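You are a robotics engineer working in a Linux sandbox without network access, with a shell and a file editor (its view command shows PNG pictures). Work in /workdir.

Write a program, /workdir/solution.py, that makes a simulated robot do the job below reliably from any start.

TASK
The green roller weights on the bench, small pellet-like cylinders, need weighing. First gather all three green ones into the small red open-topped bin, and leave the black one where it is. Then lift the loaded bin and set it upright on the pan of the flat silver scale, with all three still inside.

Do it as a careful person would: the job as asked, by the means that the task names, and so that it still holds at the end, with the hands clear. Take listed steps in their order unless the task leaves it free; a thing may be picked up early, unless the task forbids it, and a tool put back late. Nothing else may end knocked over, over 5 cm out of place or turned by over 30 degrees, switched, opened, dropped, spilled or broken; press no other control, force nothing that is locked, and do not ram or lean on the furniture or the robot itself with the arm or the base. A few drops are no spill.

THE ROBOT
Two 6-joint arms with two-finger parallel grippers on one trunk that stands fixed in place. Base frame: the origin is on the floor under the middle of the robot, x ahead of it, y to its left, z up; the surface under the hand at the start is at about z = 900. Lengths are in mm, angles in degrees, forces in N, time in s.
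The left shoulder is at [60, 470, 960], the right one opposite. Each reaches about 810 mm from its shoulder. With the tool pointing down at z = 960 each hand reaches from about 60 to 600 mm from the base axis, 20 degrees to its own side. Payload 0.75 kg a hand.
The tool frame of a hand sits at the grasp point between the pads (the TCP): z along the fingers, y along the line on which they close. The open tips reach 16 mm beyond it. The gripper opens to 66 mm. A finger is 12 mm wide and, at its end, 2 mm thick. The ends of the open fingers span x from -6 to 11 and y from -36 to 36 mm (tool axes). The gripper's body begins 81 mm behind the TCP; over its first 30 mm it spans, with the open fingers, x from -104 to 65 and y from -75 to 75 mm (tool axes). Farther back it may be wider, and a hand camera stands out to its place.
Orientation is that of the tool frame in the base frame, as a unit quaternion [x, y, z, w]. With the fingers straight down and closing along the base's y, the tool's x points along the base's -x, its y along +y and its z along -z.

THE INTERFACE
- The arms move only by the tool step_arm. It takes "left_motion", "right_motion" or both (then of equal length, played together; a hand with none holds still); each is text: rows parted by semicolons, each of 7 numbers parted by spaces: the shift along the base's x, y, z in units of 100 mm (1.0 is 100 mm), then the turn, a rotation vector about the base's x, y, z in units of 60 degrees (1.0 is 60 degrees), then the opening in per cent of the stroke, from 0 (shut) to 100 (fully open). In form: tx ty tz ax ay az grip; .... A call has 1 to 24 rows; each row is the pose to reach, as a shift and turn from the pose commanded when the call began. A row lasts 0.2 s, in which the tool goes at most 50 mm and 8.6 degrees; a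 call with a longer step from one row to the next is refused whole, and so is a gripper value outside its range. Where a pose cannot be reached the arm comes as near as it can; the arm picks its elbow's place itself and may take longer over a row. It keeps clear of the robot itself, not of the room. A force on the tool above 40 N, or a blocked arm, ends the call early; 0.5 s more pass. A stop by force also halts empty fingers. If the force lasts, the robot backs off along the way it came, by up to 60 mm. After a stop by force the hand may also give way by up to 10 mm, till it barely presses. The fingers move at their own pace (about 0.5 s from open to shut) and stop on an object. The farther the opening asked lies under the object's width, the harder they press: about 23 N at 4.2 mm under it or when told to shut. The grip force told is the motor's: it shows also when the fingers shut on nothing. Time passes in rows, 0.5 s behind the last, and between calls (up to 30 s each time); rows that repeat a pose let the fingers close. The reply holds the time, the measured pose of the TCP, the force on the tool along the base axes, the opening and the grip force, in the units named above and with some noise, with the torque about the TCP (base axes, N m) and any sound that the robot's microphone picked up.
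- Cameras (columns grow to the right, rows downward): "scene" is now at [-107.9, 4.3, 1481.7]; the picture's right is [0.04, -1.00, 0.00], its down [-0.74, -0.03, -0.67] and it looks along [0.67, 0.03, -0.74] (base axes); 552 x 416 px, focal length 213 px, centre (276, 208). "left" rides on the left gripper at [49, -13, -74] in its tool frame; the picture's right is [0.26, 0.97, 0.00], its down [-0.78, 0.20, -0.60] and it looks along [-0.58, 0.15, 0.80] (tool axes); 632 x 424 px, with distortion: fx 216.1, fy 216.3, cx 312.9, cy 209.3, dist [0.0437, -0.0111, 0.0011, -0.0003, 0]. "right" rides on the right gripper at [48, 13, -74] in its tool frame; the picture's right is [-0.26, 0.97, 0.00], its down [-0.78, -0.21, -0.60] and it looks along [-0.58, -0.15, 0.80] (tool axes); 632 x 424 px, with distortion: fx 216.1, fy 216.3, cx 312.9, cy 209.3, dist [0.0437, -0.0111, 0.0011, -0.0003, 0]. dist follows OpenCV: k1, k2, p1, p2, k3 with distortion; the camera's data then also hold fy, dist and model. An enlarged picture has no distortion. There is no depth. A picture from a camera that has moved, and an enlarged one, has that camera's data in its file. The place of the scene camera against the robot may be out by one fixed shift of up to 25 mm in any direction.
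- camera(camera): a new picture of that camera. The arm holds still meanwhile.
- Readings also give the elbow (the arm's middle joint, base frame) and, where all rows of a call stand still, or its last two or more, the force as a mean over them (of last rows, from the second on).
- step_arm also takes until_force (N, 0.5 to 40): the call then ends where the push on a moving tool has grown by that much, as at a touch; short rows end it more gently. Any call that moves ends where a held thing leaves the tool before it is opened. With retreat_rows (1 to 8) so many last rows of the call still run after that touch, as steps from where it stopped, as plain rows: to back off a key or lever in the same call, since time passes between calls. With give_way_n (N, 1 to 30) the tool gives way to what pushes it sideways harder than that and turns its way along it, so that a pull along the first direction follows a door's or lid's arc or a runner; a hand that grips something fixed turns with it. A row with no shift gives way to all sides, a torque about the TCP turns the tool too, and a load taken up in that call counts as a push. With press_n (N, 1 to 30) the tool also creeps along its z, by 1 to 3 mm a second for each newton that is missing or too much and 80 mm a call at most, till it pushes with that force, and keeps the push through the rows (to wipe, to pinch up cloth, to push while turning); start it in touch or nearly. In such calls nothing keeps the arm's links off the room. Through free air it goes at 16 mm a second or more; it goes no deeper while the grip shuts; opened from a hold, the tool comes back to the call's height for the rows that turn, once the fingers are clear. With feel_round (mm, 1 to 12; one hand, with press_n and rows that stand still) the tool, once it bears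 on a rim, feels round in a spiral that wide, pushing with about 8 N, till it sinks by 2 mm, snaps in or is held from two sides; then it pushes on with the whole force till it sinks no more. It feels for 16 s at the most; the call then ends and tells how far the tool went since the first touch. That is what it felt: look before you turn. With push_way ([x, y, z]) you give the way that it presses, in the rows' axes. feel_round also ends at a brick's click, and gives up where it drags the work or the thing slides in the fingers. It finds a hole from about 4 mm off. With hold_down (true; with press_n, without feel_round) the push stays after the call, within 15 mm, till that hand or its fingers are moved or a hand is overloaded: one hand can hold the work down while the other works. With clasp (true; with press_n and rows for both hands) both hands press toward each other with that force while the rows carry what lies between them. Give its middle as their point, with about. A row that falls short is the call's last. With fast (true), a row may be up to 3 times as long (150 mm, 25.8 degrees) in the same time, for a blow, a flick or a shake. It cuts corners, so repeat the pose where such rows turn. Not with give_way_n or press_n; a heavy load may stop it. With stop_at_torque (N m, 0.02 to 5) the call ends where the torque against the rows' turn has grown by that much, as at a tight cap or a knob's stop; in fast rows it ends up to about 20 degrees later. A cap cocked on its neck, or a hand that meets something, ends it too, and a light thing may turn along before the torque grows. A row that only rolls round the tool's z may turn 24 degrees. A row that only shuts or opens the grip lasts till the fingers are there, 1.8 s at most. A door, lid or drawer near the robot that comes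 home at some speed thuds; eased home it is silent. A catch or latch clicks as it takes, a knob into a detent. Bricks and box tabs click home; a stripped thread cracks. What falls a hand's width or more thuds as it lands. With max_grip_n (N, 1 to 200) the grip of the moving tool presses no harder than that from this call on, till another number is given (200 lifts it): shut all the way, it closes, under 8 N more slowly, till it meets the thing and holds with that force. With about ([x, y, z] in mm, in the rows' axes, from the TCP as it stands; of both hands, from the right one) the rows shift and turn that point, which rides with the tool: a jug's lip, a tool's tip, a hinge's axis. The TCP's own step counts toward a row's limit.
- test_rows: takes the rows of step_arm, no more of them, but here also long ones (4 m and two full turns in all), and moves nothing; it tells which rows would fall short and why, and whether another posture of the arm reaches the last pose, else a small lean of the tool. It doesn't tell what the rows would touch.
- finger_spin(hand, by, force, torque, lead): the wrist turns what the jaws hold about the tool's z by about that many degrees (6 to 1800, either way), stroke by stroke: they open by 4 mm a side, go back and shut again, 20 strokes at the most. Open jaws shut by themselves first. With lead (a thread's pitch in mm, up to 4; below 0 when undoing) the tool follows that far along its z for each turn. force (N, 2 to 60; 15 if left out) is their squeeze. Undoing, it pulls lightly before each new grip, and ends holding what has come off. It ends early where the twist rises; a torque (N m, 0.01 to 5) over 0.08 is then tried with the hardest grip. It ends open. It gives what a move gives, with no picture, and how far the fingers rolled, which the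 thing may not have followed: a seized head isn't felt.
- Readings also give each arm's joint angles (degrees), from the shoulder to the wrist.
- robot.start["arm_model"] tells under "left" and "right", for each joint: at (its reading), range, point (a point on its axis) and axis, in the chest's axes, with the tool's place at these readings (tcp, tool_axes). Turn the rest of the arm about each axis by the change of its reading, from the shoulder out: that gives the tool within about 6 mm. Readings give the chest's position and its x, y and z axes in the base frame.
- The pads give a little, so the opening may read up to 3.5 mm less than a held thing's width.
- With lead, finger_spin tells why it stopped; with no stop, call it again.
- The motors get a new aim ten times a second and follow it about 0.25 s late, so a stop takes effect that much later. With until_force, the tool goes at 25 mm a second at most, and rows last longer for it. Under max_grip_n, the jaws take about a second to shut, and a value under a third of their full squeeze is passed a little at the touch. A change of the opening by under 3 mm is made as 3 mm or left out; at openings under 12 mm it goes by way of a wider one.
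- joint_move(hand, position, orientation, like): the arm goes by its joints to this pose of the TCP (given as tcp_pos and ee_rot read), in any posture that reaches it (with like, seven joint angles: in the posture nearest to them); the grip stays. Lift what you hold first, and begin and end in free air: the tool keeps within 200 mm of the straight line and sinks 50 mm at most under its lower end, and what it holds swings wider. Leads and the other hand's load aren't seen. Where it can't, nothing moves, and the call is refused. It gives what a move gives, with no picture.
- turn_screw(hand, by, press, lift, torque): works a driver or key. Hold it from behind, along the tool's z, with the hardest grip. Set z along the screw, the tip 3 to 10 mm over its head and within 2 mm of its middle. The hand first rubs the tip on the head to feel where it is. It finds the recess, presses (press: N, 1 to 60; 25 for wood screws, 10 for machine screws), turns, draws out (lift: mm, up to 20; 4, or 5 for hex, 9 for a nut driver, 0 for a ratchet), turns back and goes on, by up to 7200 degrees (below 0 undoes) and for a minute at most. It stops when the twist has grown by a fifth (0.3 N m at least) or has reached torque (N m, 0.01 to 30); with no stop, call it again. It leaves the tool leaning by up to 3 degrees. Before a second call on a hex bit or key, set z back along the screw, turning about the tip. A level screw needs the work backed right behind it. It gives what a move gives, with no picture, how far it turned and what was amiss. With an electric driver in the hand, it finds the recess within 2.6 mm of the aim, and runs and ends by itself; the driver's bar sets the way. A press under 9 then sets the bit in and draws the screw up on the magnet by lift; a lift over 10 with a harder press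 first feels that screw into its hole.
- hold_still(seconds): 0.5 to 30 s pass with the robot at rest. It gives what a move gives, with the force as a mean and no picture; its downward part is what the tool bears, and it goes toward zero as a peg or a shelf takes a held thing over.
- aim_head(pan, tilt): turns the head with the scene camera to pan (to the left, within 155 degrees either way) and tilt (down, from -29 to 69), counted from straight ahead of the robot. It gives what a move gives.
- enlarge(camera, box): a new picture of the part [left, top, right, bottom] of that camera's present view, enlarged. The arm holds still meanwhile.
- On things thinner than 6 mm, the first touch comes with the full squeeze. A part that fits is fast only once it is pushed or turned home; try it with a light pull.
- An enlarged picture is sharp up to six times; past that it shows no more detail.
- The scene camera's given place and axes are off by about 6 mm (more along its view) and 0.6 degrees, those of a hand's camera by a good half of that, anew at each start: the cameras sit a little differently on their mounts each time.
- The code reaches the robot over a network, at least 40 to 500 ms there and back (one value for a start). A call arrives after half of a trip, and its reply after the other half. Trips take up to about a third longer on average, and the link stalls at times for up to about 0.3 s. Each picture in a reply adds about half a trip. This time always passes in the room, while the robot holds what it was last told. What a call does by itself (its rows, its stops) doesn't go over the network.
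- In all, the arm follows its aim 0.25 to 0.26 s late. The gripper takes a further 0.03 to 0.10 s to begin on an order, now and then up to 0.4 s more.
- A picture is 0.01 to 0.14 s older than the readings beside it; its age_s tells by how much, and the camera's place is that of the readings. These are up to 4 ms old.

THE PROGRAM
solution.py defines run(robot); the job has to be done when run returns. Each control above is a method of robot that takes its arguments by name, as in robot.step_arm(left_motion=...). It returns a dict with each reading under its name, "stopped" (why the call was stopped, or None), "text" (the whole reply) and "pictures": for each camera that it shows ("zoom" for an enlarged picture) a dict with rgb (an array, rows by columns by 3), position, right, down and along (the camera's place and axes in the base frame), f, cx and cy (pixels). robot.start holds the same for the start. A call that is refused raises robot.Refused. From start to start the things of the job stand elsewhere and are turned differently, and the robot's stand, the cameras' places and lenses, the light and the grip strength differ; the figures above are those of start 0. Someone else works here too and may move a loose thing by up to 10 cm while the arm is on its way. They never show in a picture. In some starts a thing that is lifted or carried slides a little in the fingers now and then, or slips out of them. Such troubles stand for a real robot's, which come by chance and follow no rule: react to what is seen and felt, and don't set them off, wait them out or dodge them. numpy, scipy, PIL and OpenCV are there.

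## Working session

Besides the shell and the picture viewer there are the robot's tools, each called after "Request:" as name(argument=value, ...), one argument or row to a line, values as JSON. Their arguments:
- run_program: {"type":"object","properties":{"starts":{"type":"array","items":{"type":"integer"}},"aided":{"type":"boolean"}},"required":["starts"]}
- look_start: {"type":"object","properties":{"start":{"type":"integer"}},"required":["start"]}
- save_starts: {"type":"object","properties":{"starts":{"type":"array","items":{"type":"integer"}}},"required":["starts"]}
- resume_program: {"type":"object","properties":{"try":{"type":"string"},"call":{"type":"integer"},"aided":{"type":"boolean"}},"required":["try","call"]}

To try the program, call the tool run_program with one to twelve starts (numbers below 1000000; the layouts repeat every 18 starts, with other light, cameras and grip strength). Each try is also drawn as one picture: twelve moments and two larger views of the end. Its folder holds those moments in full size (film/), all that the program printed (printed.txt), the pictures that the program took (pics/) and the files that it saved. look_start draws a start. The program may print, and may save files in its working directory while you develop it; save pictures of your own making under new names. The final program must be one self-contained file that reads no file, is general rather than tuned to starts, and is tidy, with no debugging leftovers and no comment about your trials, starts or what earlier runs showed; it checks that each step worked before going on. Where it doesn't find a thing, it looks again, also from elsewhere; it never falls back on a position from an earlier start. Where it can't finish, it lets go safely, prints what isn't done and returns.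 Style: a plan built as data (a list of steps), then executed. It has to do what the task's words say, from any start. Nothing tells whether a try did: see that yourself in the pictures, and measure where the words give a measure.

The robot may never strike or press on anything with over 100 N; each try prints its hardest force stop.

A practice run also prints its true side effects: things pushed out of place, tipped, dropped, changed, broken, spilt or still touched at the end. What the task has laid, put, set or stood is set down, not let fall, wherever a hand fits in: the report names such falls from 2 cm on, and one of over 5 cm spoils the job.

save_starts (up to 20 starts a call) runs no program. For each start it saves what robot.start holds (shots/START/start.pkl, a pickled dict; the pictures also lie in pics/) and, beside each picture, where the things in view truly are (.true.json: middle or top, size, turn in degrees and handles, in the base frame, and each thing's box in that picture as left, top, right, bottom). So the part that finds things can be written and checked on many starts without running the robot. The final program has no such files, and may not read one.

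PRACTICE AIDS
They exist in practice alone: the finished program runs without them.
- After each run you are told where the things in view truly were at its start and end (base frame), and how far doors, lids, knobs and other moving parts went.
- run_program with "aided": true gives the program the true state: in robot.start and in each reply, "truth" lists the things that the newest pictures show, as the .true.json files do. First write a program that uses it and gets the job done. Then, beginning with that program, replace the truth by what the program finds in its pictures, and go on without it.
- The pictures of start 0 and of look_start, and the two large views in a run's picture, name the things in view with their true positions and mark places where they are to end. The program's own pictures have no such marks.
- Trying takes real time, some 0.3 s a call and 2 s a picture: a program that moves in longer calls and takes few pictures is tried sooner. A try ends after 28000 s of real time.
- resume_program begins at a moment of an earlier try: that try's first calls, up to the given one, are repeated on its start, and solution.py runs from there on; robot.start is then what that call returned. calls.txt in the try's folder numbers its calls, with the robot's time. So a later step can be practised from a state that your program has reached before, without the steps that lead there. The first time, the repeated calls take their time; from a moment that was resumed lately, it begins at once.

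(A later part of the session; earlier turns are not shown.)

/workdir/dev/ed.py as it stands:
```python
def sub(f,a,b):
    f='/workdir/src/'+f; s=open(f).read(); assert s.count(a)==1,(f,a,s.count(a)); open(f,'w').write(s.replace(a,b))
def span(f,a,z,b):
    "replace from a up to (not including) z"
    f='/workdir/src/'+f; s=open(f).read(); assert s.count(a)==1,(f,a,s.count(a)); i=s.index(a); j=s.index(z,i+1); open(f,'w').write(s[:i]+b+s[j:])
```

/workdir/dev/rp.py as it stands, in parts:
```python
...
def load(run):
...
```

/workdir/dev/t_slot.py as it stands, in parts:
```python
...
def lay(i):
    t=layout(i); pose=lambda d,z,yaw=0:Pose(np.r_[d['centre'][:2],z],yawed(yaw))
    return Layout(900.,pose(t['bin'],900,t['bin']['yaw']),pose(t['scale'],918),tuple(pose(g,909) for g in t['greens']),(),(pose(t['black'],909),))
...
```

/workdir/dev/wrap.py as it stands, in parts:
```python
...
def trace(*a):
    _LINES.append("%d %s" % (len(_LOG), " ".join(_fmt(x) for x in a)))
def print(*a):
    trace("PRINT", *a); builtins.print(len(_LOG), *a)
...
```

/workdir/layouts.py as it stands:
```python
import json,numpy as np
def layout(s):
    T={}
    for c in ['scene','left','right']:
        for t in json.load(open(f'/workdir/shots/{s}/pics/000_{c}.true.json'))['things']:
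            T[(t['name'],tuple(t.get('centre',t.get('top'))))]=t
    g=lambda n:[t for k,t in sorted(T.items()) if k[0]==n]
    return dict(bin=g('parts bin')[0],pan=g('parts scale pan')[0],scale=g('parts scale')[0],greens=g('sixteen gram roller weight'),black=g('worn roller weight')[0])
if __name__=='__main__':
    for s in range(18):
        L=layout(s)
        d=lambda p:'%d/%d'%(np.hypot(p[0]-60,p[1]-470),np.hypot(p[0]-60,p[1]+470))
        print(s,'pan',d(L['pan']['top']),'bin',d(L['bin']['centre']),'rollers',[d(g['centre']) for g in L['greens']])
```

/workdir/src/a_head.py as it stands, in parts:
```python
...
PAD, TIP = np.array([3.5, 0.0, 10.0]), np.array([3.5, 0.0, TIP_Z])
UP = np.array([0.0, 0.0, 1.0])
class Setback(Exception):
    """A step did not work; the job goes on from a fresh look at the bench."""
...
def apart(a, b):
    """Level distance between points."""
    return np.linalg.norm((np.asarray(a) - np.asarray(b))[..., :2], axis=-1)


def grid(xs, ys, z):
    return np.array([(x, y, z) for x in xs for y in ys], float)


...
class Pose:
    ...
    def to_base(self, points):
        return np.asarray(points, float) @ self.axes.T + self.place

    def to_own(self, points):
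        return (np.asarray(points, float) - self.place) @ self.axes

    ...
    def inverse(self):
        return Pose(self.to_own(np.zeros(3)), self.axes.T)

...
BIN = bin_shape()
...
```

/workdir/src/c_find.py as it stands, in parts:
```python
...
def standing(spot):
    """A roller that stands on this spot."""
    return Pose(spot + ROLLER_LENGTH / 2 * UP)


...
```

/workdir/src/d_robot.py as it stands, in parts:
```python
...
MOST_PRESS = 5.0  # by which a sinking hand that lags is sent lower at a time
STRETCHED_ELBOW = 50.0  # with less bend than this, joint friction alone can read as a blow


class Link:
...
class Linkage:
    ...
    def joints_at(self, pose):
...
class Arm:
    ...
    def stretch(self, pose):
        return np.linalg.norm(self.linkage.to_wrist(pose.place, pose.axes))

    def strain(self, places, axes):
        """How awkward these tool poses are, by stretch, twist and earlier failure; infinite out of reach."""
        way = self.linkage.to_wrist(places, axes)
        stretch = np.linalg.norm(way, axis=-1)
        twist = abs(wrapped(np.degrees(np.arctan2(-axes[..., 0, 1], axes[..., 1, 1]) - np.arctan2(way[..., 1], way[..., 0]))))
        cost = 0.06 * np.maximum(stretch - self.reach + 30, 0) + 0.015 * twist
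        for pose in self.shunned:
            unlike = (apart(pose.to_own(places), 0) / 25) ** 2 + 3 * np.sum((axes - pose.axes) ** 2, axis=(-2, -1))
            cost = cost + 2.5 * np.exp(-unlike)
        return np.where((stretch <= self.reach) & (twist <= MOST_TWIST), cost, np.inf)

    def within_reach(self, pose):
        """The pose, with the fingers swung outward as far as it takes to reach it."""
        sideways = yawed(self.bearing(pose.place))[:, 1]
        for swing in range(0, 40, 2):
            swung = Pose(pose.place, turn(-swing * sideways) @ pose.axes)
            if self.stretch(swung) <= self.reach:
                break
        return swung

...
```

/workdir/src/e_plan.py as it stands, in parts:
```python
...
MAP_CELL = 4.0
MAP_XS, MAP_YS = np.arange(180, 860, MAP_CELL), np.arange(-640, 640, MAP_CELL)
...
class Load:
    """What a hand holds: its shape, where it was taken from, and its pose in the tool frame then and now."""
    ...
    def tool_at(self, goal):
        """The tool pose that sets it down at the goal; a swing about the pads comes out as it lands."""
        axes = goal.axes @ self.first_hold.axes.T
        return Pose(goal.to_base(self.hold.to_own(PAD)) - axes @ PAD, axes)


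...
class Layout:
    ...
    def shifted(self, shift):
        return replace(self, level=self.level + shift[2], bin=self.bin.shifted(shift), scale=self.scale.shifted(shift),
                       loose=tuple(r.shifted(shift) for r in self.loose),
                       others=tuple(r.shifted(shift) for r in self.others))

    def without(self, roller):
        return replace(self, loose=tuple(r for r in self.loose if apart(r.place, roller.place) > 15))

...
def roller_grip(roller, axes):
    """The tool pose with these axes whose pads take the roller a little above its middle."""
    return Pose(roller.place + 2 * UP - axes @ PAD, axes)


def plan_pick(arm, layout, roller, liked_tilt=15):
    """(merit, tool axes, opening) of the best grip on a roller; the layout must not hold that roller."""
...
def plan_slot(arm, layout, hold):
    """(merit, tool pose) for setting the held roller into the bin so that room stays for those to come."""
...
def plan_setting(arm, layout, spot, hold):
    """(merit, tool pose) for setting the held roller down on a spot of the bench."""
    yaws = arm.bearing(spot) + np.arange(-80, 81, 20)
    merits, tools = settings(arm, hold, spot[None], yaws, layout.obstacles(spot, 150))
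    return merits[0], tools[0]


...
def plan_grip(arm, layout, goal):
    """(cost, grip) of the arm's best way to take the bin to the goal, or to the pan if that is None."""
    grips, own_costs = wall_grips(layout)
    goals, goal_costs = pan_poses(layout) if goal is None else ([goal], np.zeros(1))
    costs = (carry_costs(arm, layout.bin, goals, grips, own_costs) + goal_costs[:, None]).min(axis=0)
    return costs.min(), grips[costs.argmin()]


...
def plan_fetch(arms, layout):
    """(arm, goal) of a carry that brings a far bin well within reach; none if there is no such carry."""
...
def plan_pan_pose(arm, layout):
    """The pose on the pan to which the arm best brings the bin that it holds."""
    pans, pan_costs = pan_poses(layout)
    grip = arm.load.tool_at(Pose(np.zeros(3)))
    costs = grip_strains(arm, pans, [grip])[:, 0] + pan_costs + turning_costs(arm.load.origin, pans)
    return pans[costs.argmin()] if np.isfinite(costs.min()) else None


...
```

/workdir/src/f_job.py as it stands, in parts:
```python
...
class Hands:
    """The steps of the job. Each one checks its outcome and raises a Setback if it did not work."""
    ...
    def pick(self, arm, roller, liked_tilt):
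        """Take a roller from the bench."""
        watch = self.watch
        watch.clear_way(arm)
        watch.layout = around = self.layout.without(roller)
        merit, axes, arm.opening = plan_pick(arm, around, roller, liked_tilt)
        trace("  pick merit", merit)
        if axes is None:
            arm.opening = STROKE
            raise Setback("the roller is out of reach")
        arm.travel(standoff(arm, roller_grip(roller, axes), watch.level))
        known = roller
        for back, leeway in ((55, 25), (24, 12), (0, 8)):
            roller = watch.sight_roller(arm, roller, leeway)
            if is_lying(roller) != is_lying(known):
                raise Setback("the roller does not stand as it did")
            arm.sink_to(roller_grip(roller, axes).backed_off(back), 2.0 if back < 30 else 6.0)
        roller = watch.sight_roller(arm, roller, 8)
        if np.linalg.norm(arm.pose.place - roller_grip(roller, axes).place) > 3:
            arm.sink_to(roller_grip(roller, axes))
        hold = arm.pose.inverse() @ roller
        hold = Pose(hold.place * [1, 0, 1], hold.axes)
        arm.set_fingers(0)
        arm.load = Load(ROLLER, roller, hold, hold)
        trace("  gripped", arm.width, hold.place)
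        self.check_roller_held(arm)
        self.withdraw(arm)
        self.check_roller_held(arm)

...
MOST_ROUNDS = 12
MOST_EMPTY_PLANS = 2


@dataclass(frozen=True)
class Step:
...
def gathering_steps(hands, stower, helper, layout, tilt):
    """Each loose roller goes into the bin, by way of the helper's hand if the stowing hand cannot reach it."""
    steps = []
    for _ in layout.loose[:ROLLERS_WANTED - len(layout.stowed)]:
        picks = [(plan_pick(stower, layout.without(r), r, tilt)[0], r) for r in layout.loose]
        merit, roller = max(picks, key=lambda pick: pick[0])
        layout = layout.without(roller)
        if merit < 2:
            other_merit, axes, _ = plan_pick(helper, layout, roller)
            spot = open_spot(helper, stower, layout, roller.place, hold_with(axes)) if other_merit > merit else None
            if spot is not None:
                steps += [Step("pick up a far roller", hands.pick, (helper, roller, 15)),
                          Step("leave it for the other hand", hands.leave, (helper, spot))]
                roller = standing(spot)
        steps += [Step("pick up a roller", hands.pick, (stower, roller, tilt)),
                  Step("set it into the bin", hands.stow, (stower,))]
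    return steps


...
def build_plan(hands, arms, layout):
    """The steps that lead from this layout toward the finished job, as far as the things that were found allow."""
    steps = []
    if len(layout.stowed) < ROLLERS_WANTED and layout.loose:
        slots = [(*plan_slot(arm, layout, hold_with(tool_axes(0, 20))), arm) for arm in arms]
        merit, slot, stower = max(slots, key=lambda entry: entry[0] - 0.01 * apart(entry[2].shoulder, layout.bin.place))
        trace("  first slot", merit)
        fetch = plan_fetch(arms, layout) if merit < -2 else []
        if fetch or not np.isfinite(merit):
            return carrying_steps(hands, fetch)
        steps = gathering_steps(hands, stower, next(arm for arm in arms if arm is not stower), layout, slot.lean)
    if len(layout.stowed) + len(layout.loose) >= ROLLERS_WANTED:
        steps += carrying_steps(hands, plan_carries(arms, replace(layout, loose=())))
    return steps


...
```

```bash
cd /workdir && awk '$1>=118 && $1<=200' runs/011_start77/trace.txt | cut -c1-230; python3 - <<'E'
import sys; sys.path.insert(0,'dev')
from rp import *
s,log,names=load('011_start77')
for i in range(124,146):
    n,k,r=log[i]
    if n=='step_arm': print(i,n,list(k)[0],r.get('left_tcp_pos'),r.get('left_grip_width'),r.get('left_contact_force'),r.get('left_joint angles'),(r.get('stopped') or '')[:20])
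E
```

```text
118     move l [431.0 181.5 923.4] [1.6 0.23 1.3] [-0.55 -0.14 0.03] [0.00 0.00] -75.90 
119     move l [431.0 181.5 923.4] [1.3 0.39 1.0] [-0.21 -0.32 -0.11] [0.00 0.00] -75.94 
121     move l [430.6 181.4 972.1] [-1.4 -0.61 -5.1] [0.06 0.56 -0.36] [2.0 0.60] -70.50 
122     move l [429.8 187.6 1006.2] [-2.5 -2.0 0.57] [0.32 -0.03 -0.44] [2.0 0.60] -65.57 
123     move l [441.4 205.8 1033.2] [2.0 -0.52 2.3] [0.29 -0.65 0.20] [0.00 0.60] -53.93 
124   hand bin left [443.8 205.5 1036.0] [427.3 215.7 901.0] [-4.2 3.1 2.8] [1.2 0.94 -0.36] 0.98
124   hand greens ([430.2 187.2 913.0] 0.72 False True) ([447.7 217.9 913.0] 0.67 False True)
124 pick up a roller
124   pick merit 7.92
125     move l [463.4 5.3 1006.2] [-0.02 3.8 -2.6] [0.39 0.50 0.15] [0.00 0.60] -36.18 
126   hand roller left [494.5 -33.0 903.7] [4.9 -8.2 -6.5] [-6.2 -4.6 112.8] False
127     move l [478.6 -14.7 966.1] [-0.95 -0.83 -2.1] [0.15 0.07 -0.07] [0.00 0.60] -29.07 
128   hand roller left [495.0 -33.2 906.1] [0.52 -0.15 2.4] [2.2 0.82 63.1] False
129     move l [487.7 -24.7 940.4] [-1.5 -1.1 -0.22] [0.15 0.07 -0.07] [0.00 0.60] -24.30 
130   hand roller left [495.1 -33.7 907.4] [0.08 -0.54 1.3] [3.6 0.92 34.7] False
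131     move l [494.4 -32.9 920.0] [-0.35 -1.9 0.75] [-0.10 -0.21 -0.12] [0.00 0.60] -19.01 
132   hand roller left [495.3 -34.4 908.1] [0.18 -0.63 0.68] [5.2 0.73 11.4] False
133   gripped 22.00 [5.2 0.00 11.4]
134     move l [494.1 -34.7 971.1] [-1.5 1.0 -37.2] [4.8 3.9 -0.35] [0.00 0.00] -22.55 STOP
135     move l [494.1 -34.7 971.1] [-0.31 -0.18 -19.8] [3.4 2.8 -0.32] [0.00 0.00] -22.53 STOP
136     move l [494.1 -34.7 971.1] [-0.81 -0.29 -10.9] [2.2 2.0 -0.37] [0.00 0.00] -24.72 STOP
136 PRINT pick up a roller: the left arm was stopped: stopped in row 4 (left hand): the force on the tool passed its limit at 40 N (the readings are from after the stop); the commanded pose is now the measured one
136 set down what is held
137     move l [493.3 -35.0 1010.2] [0.61 -0.22 -28.9] [3.0 2.2 -0.00] [0.00 0.00] -25.34 STOP
138     move l [493.3 -35.0 1010.2] [1.1 -0.35 -18.3] [2.0 1.5 0.07] [0.00 0.00] -25.55 STOP
139     move l [493.3 -35.0 1010.2] [0.05 -0.53 8.5] [-0.22 -0.13 0.07] [0.00 0.00] -25.85 STOP
139 PRINT set down what is held: the left arm was stopped: stopped in row 7 (left hand): the force on the tool passed its limit at 40 N (the readings are from after the stop); the commanded pose is now the measured one
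139 set down what is held
140     move l [493.3 -35.5 1068.6] [1.6 -0.86 10.1] [-0.67 -0.66 0.07] [2.8 0.00] -28.86 
141     move l [494.9 -36.4 1078.7] [-0.30 0.40 -0.00] [-0.00 0.00 0.00] [2.8 0.00] -29.20 
142     move l [432.8 0.55 1006.2] [0.22 0.72 0.83] [-0.03 -0.41 -0.14] [2.5 0.00] -61.22 
143     move l [478.3 -24.9 944.1] [-2.7 0.07 -3.5] [0.39 0.09 0.03] [0.00 0.60] -51.43 
144     move l [492.3 -32.7 923.0] [0.18 -0.43 0.64] [-0.22 0.40 -0.03] [0.00 0.60] -46.21 
146     move l [493.0 -33.0 973.8] [0.93 -0.26 1.9] [-0.41 -0.22 -0.05] [2.8 0.60] -39.57 
147     move l [471.5 -20.5 1006.2] [2.0 -1.1 0.36] [-0.26 -0.31 -0.05] [2.7 0.00] -45.59 
147 take stock
149     move l [279.9 375.9 1141.2] [0.26 -0.95 1.3] [0.16 0.13 0.24] [1.0 0.00] -83.60 
151   scale [396.4 374.4 919.2] [-0.04 0.82]
152   scene bin [427.5 221.2 901.6] [-0.39 0.28 0.99]
152   greens ([429.5 195.0 913.2] 0.59 False) ([448.5 225.8 913.2] 0.59 False) ([489.6 -26.3 910.2] 0.60 False) ([489.6 -26.0 910.2] 0.61 False)
153     move l [437.5 214.4 1036.2] [-1.6 2.5 0.35] [0.06 0.26 0.35] [0.00 0.60] -57.37 
154   hand bin left [436.4 216.7 1036.9] [427.7 215.9 900.3] [0.18 -5.3 -0.96] [2.2 -0.23 -0.04] 0.98
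154   hand greens ([429.5 187.4 912.3] 0.66 False True) ([447.4 216.9 912.3] 0.64 False True)
154   first slot 4.28
154 pick up a roller
154   pick merit 6.10
155     move l [456.7 11.9 1006.2] [-1.2 1.3 -3.4] [0.72 0.06 -0.21] [0.00 0.60] -49.35 
156   hand roller left [496.5 -36.4 901.1] [6.9 -10.4 -9.2] [-5.4 -2.4 120.4] False
157     move l [477.2 -14.1 961.1] [-0.06 -0.68 -1.4] [0.28 -0.14 -0.25] [0.00 0.60] -41.25 
158   hand roller left [496.0 -35.9 905.1] [-0.51 0.47 4.0] [3.2 -0.43 61.5] False
159     move l [486.8 -25.4 938.3] [-2.7 -0.38 -1.2] [-0.01 0.35 -0.29] [0.00 0.60] -37.74 
160     move l [486.8 -25.4 937.0] [-0.04 -1.8 2.2] [-0.18 0.07 -0.17] [0.00 0.60] -36.44 
161   hand roller left [495.6 -36.0 906.8] [-0.34 -0.09 1.7] [5.8 0.50 34.2] False
162     move l [494.4 -34.5 919.2] [-0.10 -0.03 0.75] [-0.25 -0.02 -0.03] [0.00 0.60] -33.26 
163   hand roller left [495.9 -36.6 907.7] [0.27 -0.61 0.89] [4.5 -1.2 11.5] False
164   gripped 21.50 [4.5 -0.00 11.5]
165     move l [495.3 -34.8 969.9] [0.67 0.00 3.7] [-0.31 -0.38 -0.05] [2.8 0.60] -32.67 
166     move l [481.3 -17.8 1006.2] [0.91 0.12 -2.9] [0.30 -0.14 0.09] [2.7 0.00] -39.00 
166 set it into the bin
166   slot 3.94 [-20.0 6.0 15.4] 10.00 20.28
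167     move l [396.3 222.1 1006.2] [0.05 -1.3 -0.79] [0.05 -0.12 -0.42] [1.8 0.00] -81.31 
168   hand bin left [395.8 220.9 1005.3] [428.6 214.8 898.4] [0.91 -1.1 -1.9] [2.3 0.61 0.11] 0.91
169     move l [399.6 221.0 990.9] [-1.4 0.85 5.4] [-0.01 0.45 0.29] [0.00 0.00] -82.01 
170     move l [399.6 221.0 991.3] [-0.12 0.52 -1.1] [0.12 0.21 0.34] [0.00 0.00] -82.70 
171   hand bin left [399.4 221.8 990.0] [429.0 214.4 898.6] [0.32 -0.43 0.29] [2.1 0.49 -0.10] 0.90
172     move l [406.2 220.6 955.7] [0.16 0.57 -1.3] [-0.13 -0.31 0.03] [0.00 0.00] -86.56 
173     move l [411.4 220.5 925.2] [-0.66 -0.95 1.5] [-0.29 -0.13 -0.45] [0.00 0.00] -88.52 
175     move l [411.3 220.8 974.4] [1.2 -0.96 -3.1] [-0.01 -0.03 -0.00] [1.8 0.60] -82.74 
176     move l [406.4 220.0 1006.2] [-0.30 0.65 0.38] [0.29 -0.07 0.20] [1.8 0.60] -78.99 
177     move l [438.8 207.6 1033.6] [-0.40 -1.3 2.9] [-0.52 -0.16 0.33] [0.00 0.60] -55.42 
178   hand bin left [438.8 206.6 1036.9] [427.2 216.1 901.3] [-1.8 1.7 2.6] [0.81 0.83 -0.63] 0.98
178   hand greens ([402.4 222.9 913.3] 0.97 False True) ([429.7 187.5 913.3] 0.68 False True) ([447.1 218.1 913.3] 0.62 False True)
178 lift the bin
178 FAULT bin [-77.4 35.8 0.00]
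178   grip 1.97 [0.00 51.0 24.0] 0.00
179     move l [367.3 299.9 1016.3] [-0.66 -0.03 0.19] [0.38 0.60 -0.79] [1.5 0.00] -87.86 
180   hand bin left [366.7 300.3 1016.6] [410.3 212.7 901.3] [60.4 -39.2 0.00] [0.01 0.03 36.7] 0.31
180 PRINT lift the bin: the hand's camera does not find the bin
180 set down what is held
182     move l [366.3 300.3 1066.4] [1.7 -0.60 -2.7] [-0.11 0.25 0.19] [1.5 0.60] -79.15 
183     move l [368.0 299.7 1063.6] [0.30 -0.11 0.68] [-0.13 -0.10 -0.00] [1.5 0.60] -79.07 
183 take stock
184     move l [279.9 375.9 1141.2] [0.66 -0.99 1.7] [-0.29 -0.37 0.58] [1.0 0.00] -83.80 
186   scale [397.5 374.0 919.2] [0.54 0.82]
187   scene bin [427.9 221.4 901.2] [-0.49 0.58 0.99]
187   greens ([429.5 195.0 913.2] 0.56 False) ([448.5 225.8 913.2] 0.59 False)
188     move l [437.9 214.7 1036.2] [-1.8 3.1 0.21] [0.24 0.08 -0.05] [0.00 0.60] -57.59 
189   hand bin left [436.3 217.8 1036.8] [427.4 215.9 900.7] [-0.51 -5.5 -0.55] [2.3 0.30 -0.32] 0.97
189   hand greens ([402.6 222.8 912.7] 0.94 False True) ([429.8 187.1 912.7] 0.66 False True) ([447.4 217.6 912.7] 0.61 False True)
189 lift the bin
189   grip 1.62 [0.00 51.0 24.0] 0.00
190     move l [431.6 266.8 1015.7] [-0.38 -1.7 -2.5] [0.43 0.61 -0.94] [1.8 0.00] -70.12 
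191   hand bin left [430.7 265.2 1013.3] [425.7 213.7 899.4] [-1.7 -2.2 -1.2] [1.9 1.1 0.11] 0.90
192     move l [429.8 264.7 989.4] [0.86 0.89 3.9] [-0.10 -0.19 0.21] [1.8 0.00] -74.40 
193     move l [429.8 264.7 989.4] [-0.40 0.70 -2.9] [-0.20 -0.20 0.36] [0.00 0.00] -75.74 
194   hand bin left [429.1 265.7 986.6] [408.3 212.6 898.3] [-17.4 -1.2 -1.2] [0.18 0.41 0.55] 0.87
194 PRINT lift the bin: the bin was moved
194 set down what is held
196     move l [429.1 265.8 1035.6] [1.8 -2.2 -2.2] [0.09 0.25 -0.05] [1.8 0.60] -67.10 
197     move l [430.9 263.6 1033.4] [0.10 -0.20 0.68] [-0.11 -0.11 -0.00] [1.8 0.60] -67.08 
197 take stock
198     move l [279.9 375.9 1141.2] [0.95 -0.60 4.2] [-0.29 -0.26 -0.13] [1.0 0.00] -83.12 
200   scale [396.3 374.5 919.2] [-0.14 0.82]
125 step_arm left_motion [469.4, 2.9, 1004.5] 45.5 [-6.7, 7.8, -0.2] [49.2, 38.3, 0.0, 47.1, -1.5, 68.0, -0.1] 
127 step_arm left_motion [483.2, -21.9, 964.8] 45.5 [-18.8, 24.8, -5.2] [49.8, 46.4, 0.0, 40.0, -1.9, 66.4, 0.2] 
129 step_arm left_motion [491.6, -32.2, 940.9] 45.5 [-21.0, 26.1, -4.3] [49.8, 51.3, 0.0, 35.4, -1.9, 66.1, 0.2] 
131 step_arm left_motion [499.3, -41.1, 921.4] 45.5 [-22.6, 27.0, -4.9] [49.8, 56.2, 0.0, 29.7, -1.9, 66.5, 0.2] 
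133 step_arm left_motion [499.4, -41.0, 921.7] 22.0 [-22.1, 26.2, -0.4] [49.8, 57.1, 0.0, 28.0, -1.9, 67.8, 0.2] 
134 step_arm left_motion [497.8, -40.0, 934.8] 22.0 [-23.1, 27.7, -5.8] [49.8, 53.1, 0.0, 33.6, -1.8, 64.4, -0.1] stopped in row 4 (le
135 step_arm left_motion [498.9, -41.2, 952.4] 22.0 [-20.4, 24.6, -5.7] [49.8, 51.6, 0.0, 33.7, -1.8, 63.8, -0.1] stopped in row 5 (le
136 step_arm left_motion [498.3, -41.3, 961.5] 22.0 [-23.0, 26.0, -7.1] [49.8, 49.9, 0.0, 35.8, -1.7, 62.0, -0.1] stopped in row 4 (le
137 step_arm left_motion [498.8, -41.5, 982.9] 22.0 [-21.0, 22.9, -6.5] [49.9, 47.7, 0.0, 36.7, -1.9, 61.1, -0.1] stopped in row 4 (le
138 step_arm left_motion [499.2, -41.6, 993.7] 22.0 [-6.1, 7.2, -2.2] [49.8, 46.9, 0.0, 36.5, -1.8, 60.9, -0.1] stopped in row 5 (le
139 step_arm left_motion [498.1, -41.7, 1020.8] 22.0 [-20.2, 23.1, -10.2] [49.8, 44.5, 0.0, 36.9, -1.5, 60.1, -0.1] stopped in row 7 (le
140 step_arm left_motion [499.0, -42.3, 1082.0] 22.0 [23.6, -29.0, 9.8] [49.8, 38.6, 0.0, 39.9, -1.8, 54.1, 0.0] 
141 step_arm left_motion [498.7, -41.9, 1082.0] 22.0 [23.9, -28.8, 9.6] [49.8, 38.4, 0.0, 40.2, -1.8, 54.0, 0.0] 
142 step_arm left_motion [434.4, -8.1, 1010.5] 22.0 [12.3, -20.4, 1.2] [57.8, 26.4, 0.0, 72.4, -26.2, 44.9, 39.1] 
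143 step_arm left_motion [476.6, -34.2, 943.6] 22.0 [-14.1, 19.6, -0.7] [55.4, 39.4, 0.0, 62.7, -25.6, 41.4, 37.9] 
144 step_arm left_motion [493.6, -42.3, 926.6] 22.0 [-15.8, 21.2, -1.1] [54.3, 44.1, 0.0, 57.4, -24.0, 41.2, 36.1] 
145 step_arm left_motion [494.1, -42.2, 926.8] 46.0 [-6.7, 10.1, 1.3] [54.3, 44.1, 0.0, 57.3, -24.2, 41.2, 36.1] 
```

```bash
cd /workdir && cat > dev/t_elbow.py <<'E'
import pickle,glob,sys,numpy as np,re
rows=[];mins=[]
for d in sorted(sum((glob.glob(f'runs/{p}') for p in sys.argv[1:]),[])):
    try: start,log=pickle.load(open(d+'/log.pkl','rb'))
    except Exception: continue
    tr=[l for l in open(d+'/trace.txt')]
    step='';best=(99,'')
    for l in tr:
        m=re.match(r'(\d+) (\w.*)',l)
        if m: step=m.group(2)[:28]
        m=re.match(r'(\d+)     move (\w) .*\] (-?[\d.]+) (STOP)?',l)
        if m:
            i=int(m.group(1)); r=log[i-1][2]; side={'l':'left','r':'right'}[m.group(2)]
            e=abs(float(m.group(3))); f=np.linalg.norm(r[side+'_contact_force'])
            rows.append((e,f,bool(m.group(4))))
            if e<best[0]: best=(e,step,round(f,1))
    print(d[5:],int(d.split('start')[1])%18,best,sum('STOP' in l for l in tr))
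rows=np.array(rows)
for a in range(15,70,5):
    s=rows[(rows[:,0]>=a)&(rows[:,0]<a+5)]
    if len(s): print(a,len(s),np.percentile(s[:,1],[50,90,100]).round(1),int(s[:,2].sum()))
E
python3 dev/t_elbow.py '008*' '009*' '01*'
```

```text
008_start36 0 (28.85, 'set it into the bin', np.float64(34.0)) 0
008_start38 2 (26.87, 'take stock', np.float64(33.6)) 0
008_start40 4 (28.52, 'set it into the bin', np.float64(14.7)) 0
008_start41 5 (27.05, 'pick up a roller', np.float64(26.7)) 2
008_start44 8 (29.76, 'set down what is held', np.float64(28.2)) 0
008_start46 10 (28.87, 'take stock', np.float64(28.2)) 0
008_start47 11 (27.57, 'set it into the bin', np.float64(11.5)) 1
008_start48 12 (26.82, 'pick up a roller', np.float64(36.4)) 0
008_start50 14 (26.55, 'set it into the bin', np.float64(9.1)) 0
008_start51 15 (26.94, 'set it into the bin', np.float64(30.7)) 0
008_start52 16 (24.11, 'set it into the bin', np.float64(35.7)) 0
008_start53 17 (28.46, 'take stock', np.float64(8.2)) 0
009_start41 5 (26.89, 'pick up a roller', np.float64(36.7)) 1
009_start50 14 (26.96, 'pick up a roller', np.float64(31.9)) 0
009_start55 1 (26.88, 'pick up a far roller', np.float64(8.1)) 0
009_start57 3 (27.57, 'pick up a roller', np.float64(35.7)) 0
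009_start60 6 (27.17, 'set it into the bin', np.float64(31.9)) 0
009_start61 7 (27.75, 'set it into the bin', np.float64(34.7)) 0
009_start63 9 (24.26, 'set it into the bin', np.float64(32.0)) 0
009_start67 13 (28.66, 'calibrated [11.4 -0.09 -10.6', np.float64(12.5)) 0
010_start54 0 (30.51, 'set it into the bin', np.float64(11.5)) 0
010_start56 2 (30.08, 'take stock', np.float64(31.7)) 0
010_start58 4 (28.21, 'pick up a roller', np.float64(9.6)) 0
010_start62 8 (27.84, 'pick up a roller', np.float64(9.0)) 0
010_start66 12 (26.9, 'pick up a roller', np.float64(16.8)) 0
010_start68 14 (31.4, 'set it into the bin', np.float64(29.2)) 0
011_start70 16 (27.87, 'set it into the bin', np.float64(35.2)) 0
011_start71 17 (27.23, 'set it into the bin', np.float64(32.5)) 0
011_start73 1 (28.08, 'pick up a far roller', np.float64(29.0)) 0
011_start77 5 (19.01, 'pick up a roller', np.float64(35.5)) 6
011_start78 6 (26.63, 'FAULT bin [57.8 -58.6 0.00]', np.float64(31.6)) 0
011_start82 10 (28.53, 'set down what is held', np.float64(32.1)) 0
15 1 [35.5 35.5 35.5] 0
20 7 [33.8 36.  36.5] 3
25 100 [30.2 34.8 38.7] 5
30 328 [27.5 32.9 38.1] 0
35 321 [25.1 30.6 36.3] 0
40 309 [21.8 28.8 32.5] 0
45 362 [11.7 26.5 31.5] 0
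50 341 [10.2 24.  30.3] 0
55 270 [10.5 22.9 27.7] 0
60 296 [11.2 22.8 25.2] 0
65 172 [14.4 22.1 24.6] 0
```

```bash
cd /workdir && cat dev/t_slot.py | head -40; cat dev/collect.py | head -40; grep -h "first slot\|  slot\|  grip \|pick merit" runs/011*/trace.txt | awk '{print $2,$3,$4}' | sort | uniq -c | sort -k2,2 -k3,3n | awk '{printf "%s %s %s; ", $2,$3,$4}' | cut -c1-2500
```

```text
import sys,builtins,time,pickle
sys.path.insert(0,'/workdir/dev'); sys.path.insert(0,'/workdir')
from rp import *
exec(source()); P=builtins.print
from layouts import layout
start=load('007_start25')[0]
link=Link(Replay('007_start25')); arms=[Arm(link,s) for s in ('left','right')]
def lay(i):
    t=layout(i); pose=lambda d,z,yaw=0:Pose(np.r_[d['centre'][:2],z],yawed(yaw))
    return Layout(900.,pose(t['bin'],900,t['bin']['yaw']),pose(t['scale'],918),tuple(pose(g,909) for g in t['greens']),(),(pose(t['black'],909),))
if __name__=='__main__':
  for i in range(18):
    L=lay(i); arm=min(arms,key=lambda a:apart(a.shoulder,L.bin.place)); out=[]; t=time.time()
    tilt=plan_slot(arm,L,hold_with(tool_axes(0,15)))[1].lean
    hold=hold_with(tool_axes(0,min(tilt,25)))
    for k in range(3):
        m,tool=plan_slot(arm,L,hold); r=tool@hold
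        pts=np.concatenate([L.bin.to_base(BIN_POINTS)]+[(L.bin@q).to_base(ROLLER_POINTS) for q in L.stowed])
        out.append('%5.1f gap%4.1f t%2.0f z%2.0f e%2.0f'%(m,hand_gap(tool.to_own(pts),RELEASE_OPENING,hold.place),tool.lean,r.place[2]-912,-arm.linkage.joints_at(tool)[2]))
        L=replace(L,stowed=L.stowed+(L.bin.inverse()@standing(np.r_[r.place[:2],903]),))
    P('%2d'%i,arm.side[0],'%3.0f'%apart(arm.shoulder,L.bin.place),' | '.join(out),'%.1fs'%((time.time()-t)/4))
"""replay runs (with their own source) and save the inputs of search_held_bin / fit_scale(hand) / scale_is_at"""
import sys,pickle,glob,builtins,types; sys.path.insert(0,'/workdir/dev')
from rp import *
from multiprocessing import Pool
def one(run):
    m=types.ModuleType('sol'); sys.modules['sol']=m; g=m.__dict__
    exec(open(f'/workdir/runs/{run}/solution.py').read(),g); g['print']=lambda *a:None
    rp=Replay(run); out=[]; last={}; P=lambda p:(p.place,p.axes); look=g['Arm'].look
    def look2(self):
        v=look(self); last.update(v=v,arm=self); return v
    g['Arm'].look=look2
    W=g['Watch'].__init__
    def init(self,*a): W(self,*a); last['w']=self
    g['Watch'].__init__=init
    def rec(kind,**k):
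        a=last['arm']; L=last['w'].layout
        out.append(dict(kind=kind,run=run,call=rp.i,side=a.side,camera=P(last['v'].camera),tool=P(a.pose),width=a.width,scale=P(L.scale),bin=P(L.bin),hold=a.load and P(a.load.hold),first=a.load and P(a.load.first_hold),**k))
    f1=g['search_held_bin']
    def n1(*a): rec('held'); return f1(*a)
    g['search_held_bin']=n1
    f2=g['fit_scale']
    def n2(view,*a,**k):
        if view is last.get('v'): rec('scale')
        return f2(view,*a,**k)
    g['fit_scale']=n2
    f3=g['scale_is_at']
    def n3(view,*a):
        if last['arm'].load is not None: rec('over')
        return f3(view,*a)
    g['scale_is_at']=n3
    try: g['_run'](rp)
    except Done as e: builtins.print(run,'ended at',e)
    return out
if __name__=='__main__':
    runs=sorted(os.path.basename(d) for d in glob.glob(f'/workdir/runs/{sys.argv[1]}_*'))
    with Pool(4) as p: res=sum(p.map(one,runs,1),[])
    pickle.dump(res,open(f'/workdir/dev/seen_{sys.argv[1]}.pkl','wb')); builtins.print(len(res))
first slot 4.28; first slot 4.45; first slot 4.62; first slot 4.63; first slot 4.78; first slot 5.43; first slot 7.17; first slot 4.77; first slot 5.45; first slot 7.16; first slot 6.19; first slot 6.94; grip 1.39 [48.5; grip 1.56 [48.5; grip 1.62 [0.00; grip 1.67 [0.00; grip 1.75 [48.5; grip 1.89 [48.5; grip 1.97 [0.00; grip 2.44 [48.5; grip 2.45 [48.5; grip 2.79 [48.5; grip 2.82 [0.00; grip 3.05 [48.5; grip 3.15 [-48.5; grip 3.16 [-48.5; grip 3.29 [48.5; grip 3.44 [-48.5; grip 4.10 [-48.5; grip 4.98 [-48.5; grip 5.99 [-48.5; pick merit 6.10; pick merit 7.62; pick merit 7.80; pick merit 7.92; pick merit 9.10; pick merit 9.18; pick merit 9.34; pick merit 9.38; pick merit 9.41; pick merit 9.81; pick merit 9.84; pick merit 9.99; pick merit 9.95; pick merit 10.00; slot 1.30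 [-16.0; slot 1.63 [8.0; slot 1.72 [-32.0; slot 2.51 [8.0; slot 3.35 [-12.0; slot 3.94 [-20.0; slot 3.95 [-4.0; slot 4.33 [-24.0; slot 4.38 [-4.0; slot 4.44 [28.0; slot 4.68 [-28.0; slot 4.81 [4.0; slot 4.90 [-28.0; slot 5.45 [0.00; slot 6.10 [8.0; slot 6.18 [-0.00; slot 6.26 [28.0; slot 6.27 [-0.00; slot 6.50 [-28.0; slot 6.84 [24.0; slot 6.99 [-0.00; slot 7.21 [0.00; slot 7.43 [24.0; slot 7.47 [-0.00; 
```

```bash
cd /workdir && cat > dev/t_plan.py <<'E'
import sys; sys.path.insert(0,'/workdir/dev')
from t_slot import *
import t_slot
g=t_slot.__dict__
def elb(arm,pose): return -arm.linkage.joints_at(pose)[2]
def one(i):
    L=lay(i); cells=grid(MAP_XS,MAP_YS,900.)
    x0=L.scale.place[0]
    free=(cells[:,0]>x0-130)&(cells[:,0]<x0+170)&(apart(cells,L.others[0].place)>12)&~np.all(abs(L.scale.to_own(cells)[:,:2])<[110,85],axis=1)
    L=replace(L,room=MAP_CELL*ndimage.distance_transform_edt(free.reshape(len(MAP_XS),-1)))
    H=Hands(None); plan=build_plan(H,arms,L); out=[]; hold=None
    for s in plan:
        arm=s.arguments[0]
        if s.action==H.pick:
            r=s.arguments[1]; L=L.without(r); m,axes,op=plan_pick(arm,L,r,s.arguments[2]); t=roller_grip(r,axes); hold=t.inverse()@r
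            out.append('P%s%4.1f t%2.0f e%2.0f'%(arm.side[0],m,t.lean,elb(arm,t)))
        elif s.action==H.stow:
            m,t=plan_slot(arm,L,hold); r=t@hold; L=replace(L,stowed=L.stowed+(L.bin.inverse()@standing(np.r_[r.place[:2],903]),))
            out.append('S%4.1f t%2.0f z%2.0f e%2.0f'%(m,t.lean,r.place[2]-912,elb(arm,t)))
        elif s.action==H.leave:
            m,t=plan_setting(arm,L,s.arguments[1],hold); out.append('L e%2.0f'%elb(arm,t))
        elif s.action==H.lift_bin:
            c,gr=plan_grip(arm,L,s.arguments[1]); t=L.bin@gr
            out.append('G%s%4.1f t%2.0f d%2.0f e%2.0f'%(arm.side[0],c,t.lean,52-gr.to_base(TIP)[2],min(elb(arm,t),elb(arm,t.shifted(45*UP)))))
            arm.load=Load(BIN,L.bin,gr.inverse(),gr.inverse())
        else:
            goal=s.arguments[1] or plan_pan_pose(arm,L); out.append('D e%2.0f'%elb(arm,arm.load.tool_at(goal).shifted(27*UP))); arm.load=None; L=replace(L,bin=goal)
    return '%2d '%i+'|'.join(out)
from multiprocessing import Pool
with Pool(2) as p: P('\n'.join(p.map(one,range(18),1)))
E
time OMP_NUM_THREADS=1 python3 dev/t_plan.py > plan_old.txt; cat plan_old.txt
python3 - <<'E'
import sys; sys.path.insert(0,'dev')
from ed import *
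sub('d_robot.py',"cost = 0.06 * np.maximum(stretch - self.reach + 30, 0) + 0.015 * twist",
 "cost = np.interp(self.reach - stretch, [0, SPARE_REACH, 30], [4.0, 1.2, 0]) + 0.015 * twist")
sub('d_robot.py',"            if self.stretch(swung) <= self.reach:","            if self.stretch(swung) <= self.reach - SPARE_REACH:")
sub('d_robot.py',"as far as it takes to reach it.","as far as it takes to reach it with ease.")
sub('d_robot.py',"STRETCHED_ELBOW = 50.0  # with less bend than this, joint friction alone can read as a blow\n",
"STRETCHED_ELBOW = 50.0  # with less bend than this, joint friction alone can read as a blow\nSPARE_REACH = 8.0  # the last of an arm's reach, where that is likely\n")
sub('f_job.py',"""                raise Setback("the roller does not stand as it did")
""","""                raise Setback("the roller does not stand as it did")
            if back > 30:
                axes = arm.within_reach(roller_grip(roller, axes)).axes
""")
E
echo; OMP_NUM_THREADS=1 python3 dev/t_plan.py > plan_new.txt; cat plan_new.txt
```

```text
 0 Pl10.0 t20 e63|S 6.9 t20 z 0 e52|Pr10.0 t15 e68|L e63|Pl10.0 t20 e60|S 5.6 t15 z 1 e52|Pr10.0 t15 e47|L e63|Pl10.0 t20 e60|S 3.1 t 5 z 3 e44|Gl 2.5 t15 d38 e48|D e91
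 1 Pr10.0 t15 e91|L e68|Pl10.0 t25 e65|S 6.5 t25 z 0 e50|Pr10.0 t15 e62|L e68|Pl10.0 t25 e65|S 4.7 t25 z 0 e42|Pr 7.7 t25 e30|L e80|Pl10.0 t25 e65|S 1.3 t15 z 9 e44|Gl 3.6 t30 d38 e38|D e84
 2 Pl10.0 t25 e92|S 6.1 t25 z 0 e50|Pl10.0 t25 e50|S 4.2 t25 z 0 e59|Pl 4.3 t35 e28|S 0.6 t20 z17 e61|Gl 1.4 t15 d38 e50|D e99
 3 Pl 6.1 t35 e33|S 3.2 t30 z 1 e30|Pr10.0 t15 e85|L e50|Pl 9.4 t25 e55|S 1.3 t25 z 7 e31|Pr10.0 t15 e60|L e50|Pl 9.4 t25 e55|S 0.6 t40 z17 e40|Gl 6.5 t40 d38 e32|D e78
 4 Pl10.0 t20 e71|S 7.1 t20 z 0 e60|Pl10.0 t20 e85|S 6.1 t10 z 2 e50|Pl 4.8 t35 e29|S 2.6 t15 z 3 e70|Gl 1.5 t 0 d38 e52|D e93
 5 Pl10.0 t20 e59|S 7.2 t20 z 0 e81|Pl 9.7 t25 e50|S 6.0 t10 z 3 e73|Pl 6.6 t30 e31|S 3.4 t10 z 3 e85|Gl 1.6 t 0 d28 e72|D e87
 6 Pr10.0 t25 e81|S 5.7 t25 z 0 e39|Pr10.0 t25 e94|S 2.8 t25 z 0 e37|Pr10.0 t25 e62|S 1.3 t20 z 8 e38|Gl 3.5 t30 d38 e45|D e86
 7 Pr 9.4 t25 e92|S 1.3 t35 z 9 e33|Pr 9.4 t25 e66|S 0.2 t35 z16 e42|Pr 8.6 t25 e39|S-0.9 t30 z15 e43|Gr 6.4 t35 d28 e37|D e44|Gl 6.3 t40 d38 e37|D e69
 8 Pl10.0 t25 e46|S 6.4 t20 z 1 e43|Pr10.0 t15 e103|L e72|Pl10.0 t25 e62|S 4.3 t25 z 0 e61|Pr10.0 t15 e69|L e72|Pl10.0 t25 e62|S 1.3 t10 z10 e50|Gl 1.8 t15 d38 e46|D e89
 9 Pr10.0 t20 e86|S 6.4 t20 z 0 e45|Pr10.0 t20 e72|S 5.6 t15 z 1 e43|Pr 5.3 t25 e32|S 2.1 t25 z 0 e46|Gr 2.0 t20 d38 e54|D e49|Gl 4.0 t30 d22 e46|D e83
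10 Pl10.0 t10 e56|S 7.5 t10 z 0 e59|Pl 8.7 t25 e43|S 5.2 t20 z 1 e55|Pr 9.0 t25 e42|L e65|Pl 9.8 t10 e48|S 4.3 t10 z 3 e52|Gl 1.9 t 0 d25 e49|D e85
11 Pl10.0 t25 e88|S 4.2 t25 z 0 e31|Pl10.0 t25 e90|S 1.5 t20 z 1 e38|Pl10.0 t25 e80|S 1.3 t30 z 8 e49|Gl 2.1 t30 d38 e44|D e105
12 Pl 9.4 t20 e51|S 6.3 t10 z 2 e46|Pl 8.5 t25 e41|S 3.5 t10 z 3 e42|Pr10.0 t15 e74|L e59|Pl10.0 t10 e49|S 2.9 t 0 z 2 e48|Gl 2.3 t10 d38 e45|D e86
13 Pr10.0 t20 e71|S 6.9 t20 z 0 e52|Pr10.0 t20 e87|S 6.6 t15 z 1 e52|Pr 4.5 t30 e31|S 2.0 t25 z 1 e52|Gl 7.0 t45 d22 e40|D e109
14 Pl10.0 t10 e66|S 7.1 t10 z 0 e46|Pr10.0 t15 e62|L e47|Pl 9.7 t15 e53|S 3.3 t10 z 1 e46|Pr 9.4 t25 e51|L e62|Pl 9.7 t15 e53|S 3.2 t 5 z 2 e49|Gl 1.9 t10 d33 e46|D e72
15 Pl10.0 t20 e89|S 6.7 t20 z 0 e54|Pl 7.5 t15 e32|S 5.8 t15 z 0 e61|Pr 8.2 t25 e35|L e70|Pl10.0 t20 e61|S 3.3 t 5 z 3 e47|Gl 2.6 t25 d38 e46|D e106
16 Pl10.0 t20 e69|S 5.4 t20 z 0 e46|Pl 9.0 t25 e40|S 1.3 t25 z 0 e39|Pr10.0 t15 e66|L e47|Pl10.0 t20 e60|S 2.9 t25 z 1 e64|Gl 2.3 t20 d38 e51|D e75
17 Pr10.0 t25 e102|S 4.7 t25 z 0 e28|Pr10.0 t25 e90|S 3.0 t25 z 0 e38|Pr10.0 t25 e60|S 1.6 t25 z 0 e41|Gl 3.2 t30 d38 e48|D e81

 0 Pl10.0 t20 e63|S 6.9 t20 z 0 e52|Pr10.0 t15 e68|L e63|Pl10.0 t20 e60|S 5.6 t15 z 1 e52|Pr10.0 t15 e47|L e63|Pl10.0 t20 e60|S 3.2 t 5 z 3 e44|Gl 2.5 t15 d38 e48|D e91
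 1 Pr10.0 t15 e91|L e68|Pl10.0 t25 e65|S 6.5 t25 z 0 e50|Pr10.0 t15 e62|L e68|Pl10.0 t25 e65|S 4.8 t25 z 0 e42|Pr 7.3 t30 e41|L e85|Pl10.0 t25 e65|S 1.3 t10 z 3 e40|Gl 3.5 t30 d38 e38|D e84
 2 Pl10.0 t25 e92|S 6.1 t25 z 0 e50|Pl10.0 t25 e50|S 4.2 t25 z 0 e59|Pl 2.7 t30 e33|S 1.3 t10 z10 e50|Gl 1.4 t15 d38 e50|D e99
 3 Pl 6.1 t35 e33|S 4.2 t30 z 1 e33|Pr10.0 t15 e85|L e50|Pl 9.4 t25 e55|S 0.9 t35 z 9 e42|Pr10.0 t15 e60|L e50|Pl 9.4 t25 e55|S 0.6 t40 z17 e49|Gl 6.4 t40 d25 e35|D e72
 4 Pl10.0 t20 e71|S 7.1 t20 z 0 e60|Pl10.0 t20 e85|S 6.1 t10 z 2 e50|Pl 2.9 t35 e29|S 2.6 t15 z 3 e70|Gl 1.5 t 0 d38 e52|D e93
 5 Pl10.0 t20 e59|S 7.2 t20 z 0 e81|Pl 9.7 t25 e50|S 6.0 t10 z 3 e73|Pl 6.1 t35 e41|S 1.7 t15 z 3 e89|Gl 1.6 t 0 d28 e72|D e87
 6 Pr10.0 t25 e81|S 4.9 t25 z 0 e36|Pr10.0 t25 e94|S 1.3 t35 z 9 e45|Pr10.0 t25 e62|S 5.9 t20 z 1 e42|Gl 4.5 t30 d38 e34|D e81
 7 Pr 9.4 t25 e92|S 1.3 t35 z 9 e33|Pr 9.4 t25 e66|S 0.2 t35 z16 e42|Pr 8.7 t25 e39|S-0.8 t30 z15 e43|Gr 6.3 t35 d28 e37|D e44|Gl 6.2 t40 d38 e37|D e69
 8 Pl10.0 t25 e46|S 6.4 t20 z 1 e43|Pr10.0 t15 e103|L e72|Pl10.0 t25 e62|S 4.3 t25 z 0 e61|Pr10.0 t15 e69|L e72|Pl10.0 t25 e62|S 1.3 t10 z10 e50|Gl 1.8 t15 d38 e46|D e89
 9 Pr10.0 t20 e86|S 6.4 t20 z 0 e45|Pr10.0 t20 e72|S 5.6 t15 z 1 e43|Pr 4.9 t25 e32|S 2.1 t25 z 0 e46|Gr 2.0 t20 d38 e54|D e49|Gl 4.0 t30 d22 e46|D e83
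10 Pl10.0 t10 e56|S 7.5 t10 z 0 e59|Pl 8.7 t25 e43|S 5.2 t20 z 1 e55|Pr 9.0 t25 e42|L e65|Pl 9.8 t10 e48|S 4.3 t10 z 3 e52|Gl 1.9 t 0 d25 e49|D e85
11 Pl 9.7 t25 e88|S 4.9 t30 z 1 e42|Pl 9.7 t25 e90|S 2.4 t25 z 0 e45|Pl 9.7 t25 e80|S 0.6 t35 z 9 e53|Gl 2.1 t30 d38 e44|D e105
12 Pl 9.4 t20 e51|S 6.3 t10 z 2 e46|Pl 8.6 t25 e41|S 3.6 t10 z 3 e42|Pr10.0 t15 e74|L e59|Pl10.0 t10 e49|S 3.0 t 0 z 2 e48|Gl 2.2 t10 d38 e45|D e86
13 Pr10.0 t20 e71|S 6.9 t20 z 0 e52|Pr10.0 t20 e87|S 6.6 t15 z 1 e52|Pr 3.6 t35 e38|S 1.6 t25 z 2 e52|Gl 6.9 t45 d22 e40|D e109
14 Pl10.0 t10 e66|S 7.2 t10 z 0 e46|Pr10.0 t15 e62|L e47|Pl 9.7 t15 e53|S 3.4 t10 z 1 e46|Pr 9.4 t25 e51|L e62|Pl 9.7 t15 e53|S 3.2 t 5 z 2 e49|Gl 1.9 t10 d33 e46|D e72
15 Pl10.0 t20 e89|S 6.7 t20 z 0 e54|Pl 5.8 t30 e35|S 5.5 t15 z 3 e60|Pr 8.3 t25 e35|L e70|Pl10.0 t20 e61|S 3.4 t 5 z 3 e47|Gl 2.6 t25 d38 e46|D e106
16 Pl10.0 t20 e69|S 5.4 t20 z 0 e46|Pl 9.1 t25 e40|S 1.4 t25 z 0 e39|Pr10.0 t15 e66|L e47|Pl10.0 t20 e60|S 2.9 t25 z 1 e64|Gl 2.3 t20 d38 e51|D e75
17 Pr10.0 t25 e102|S 3.9 t25 z 0 e36|Pr10.0 t25 e90|S 3.1 t25 z 0 e38|Pr10.0 t25 e60|S 1.7 t25 z 0 e41|Gl 3.1 t25 d38 e40|D e78
real	0m45.134s
user	1m25.879s
sys	0m1.896s
```

```bash
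cd /workdir && python3 - <<'E'
import sys; sys.path.insert(0,'dev')
from ed import *
sub('f_job.py',"""            if back > 30:
                axes = arm.within_reach(roller_grip(roller, axes)).axes
""","""            axes = arm.within_reach(roller_grip(roller, axes)).axes
""")
sub('f_job.py',"        if merit < 2:\n","        if merit < EASY_PICK:\n")
sub('f_job.py',"fetch = plan_fetch(arms, layout) if merit < -2 else []","fetch = plan_fetch(arms, layout) if merit < WORST_SLOT else []")
sub('f_job.py',"MOST_EMPTY_PLANS = 2\n","MOST_EMPTY_PLANS = 2\nEASY_PICK = 4.0  # under this merit the other hand brings the roller nearer\nWORST_SLOT = -2.0  # under this merit the bin is brought nearer\n")
E
OMP_NUM_THREADS=1 python3 dev/t_plan.py > plan_new2.txt; diff plan_new.txt plan_new2.txt | grep '>'; awk '$1>=178 && $1<=196' runs/011_start77/trace.txt | grep -v "    move" | cut -c1-160; python3 dev/rp.py m1.png 2 1.0 011_start77:180,189,191,194
```

```text
>  2 Pl10.0 t25 e92|S 6.1 t25 z 0 e50|Pl10.0 t25 e50|S 4.2 t25 z 0 e59|Pr10.0 t15 e51|L e65|Pl10.0 t25 e69|S 1.3 t10 z10 e50|Gl 1.4 t15 d38 e50|D e99
>  4 Pl10.0 t20 e71|S 7.1 t20 z 0 e60|Pl10.0 t20 e85|S 6.1 t10 z 2 e50|Pr10.0 t15 e78|L e59|Pl10.0 t20 e64|S 4.5 t 0 z 3 e57|Gl 1.5 t 0 d38 e52|D e93
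178   hand bin left [438.8 206.6 1036.9] [427.2 216.1 901.3] [-1.8 1.7 2.6] [0.81 0.83 -0.63] 0.98
178   hand greens ([402.4 222.9 913.3] 0.97 False True) ([429.7 187.5 913.3] 0.68 False True) ([447.1 218.1 913.3] 0.62 False True)
178 lift the bin
178 FAULT bin [-77.4 35.8 0.00]
178   grip 1.97 [0.00 51.0 24.0] 0.00
180   hand bin left [366.7 300.3 1016.6] [410.3 212.7 901.3] [60.4 -39.2 0.00] [0.01 0.03 36.7] 0.31
180 PRINT lift the bin: the hand's camera does not find the bin
180 set down what is held
183 take stock
186   scale [397.5 374.0 919.2] [0.54 0.82]
187   scene bin [427.9 221.4 901.2] [-0.49 0.58 0.99]
187   greens ([429.5 195.0 913.2] 0.56 False) ([448.5 225.8 913.2] 0.59 False)
189   hand bin left [436.3 217.8 1036.8] [427.4 215.9 900.7] [-0.51 -5.5 -0.55] [2.3 0.30 -0.32] 0.97
189   hand greens ([402.6 222.8 912.7] 0.94 False True) ([429.8 187.1 912.7] 0.66 False True) ([447.4 217.6 912.7] 0.61 False True)
189 lift the bin
189   grip 1.62 [0.00 51.0 24.0] 0.00
191   hand bin left [430.7 265.2 1013.3] [425.7 213.7 899.4] [-1.7 -2.2 -1.2] [1.9 1.1 0.11] 0.90
194   hand bin left [429.1 265.7 986.6] [408.3 212.6 898.3] [-17.4 -1.2 -1.2] [0.18 0.41 0.55] 0.87
194 PRINT lift the bin: the bin was moved
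194 set down what is held
```

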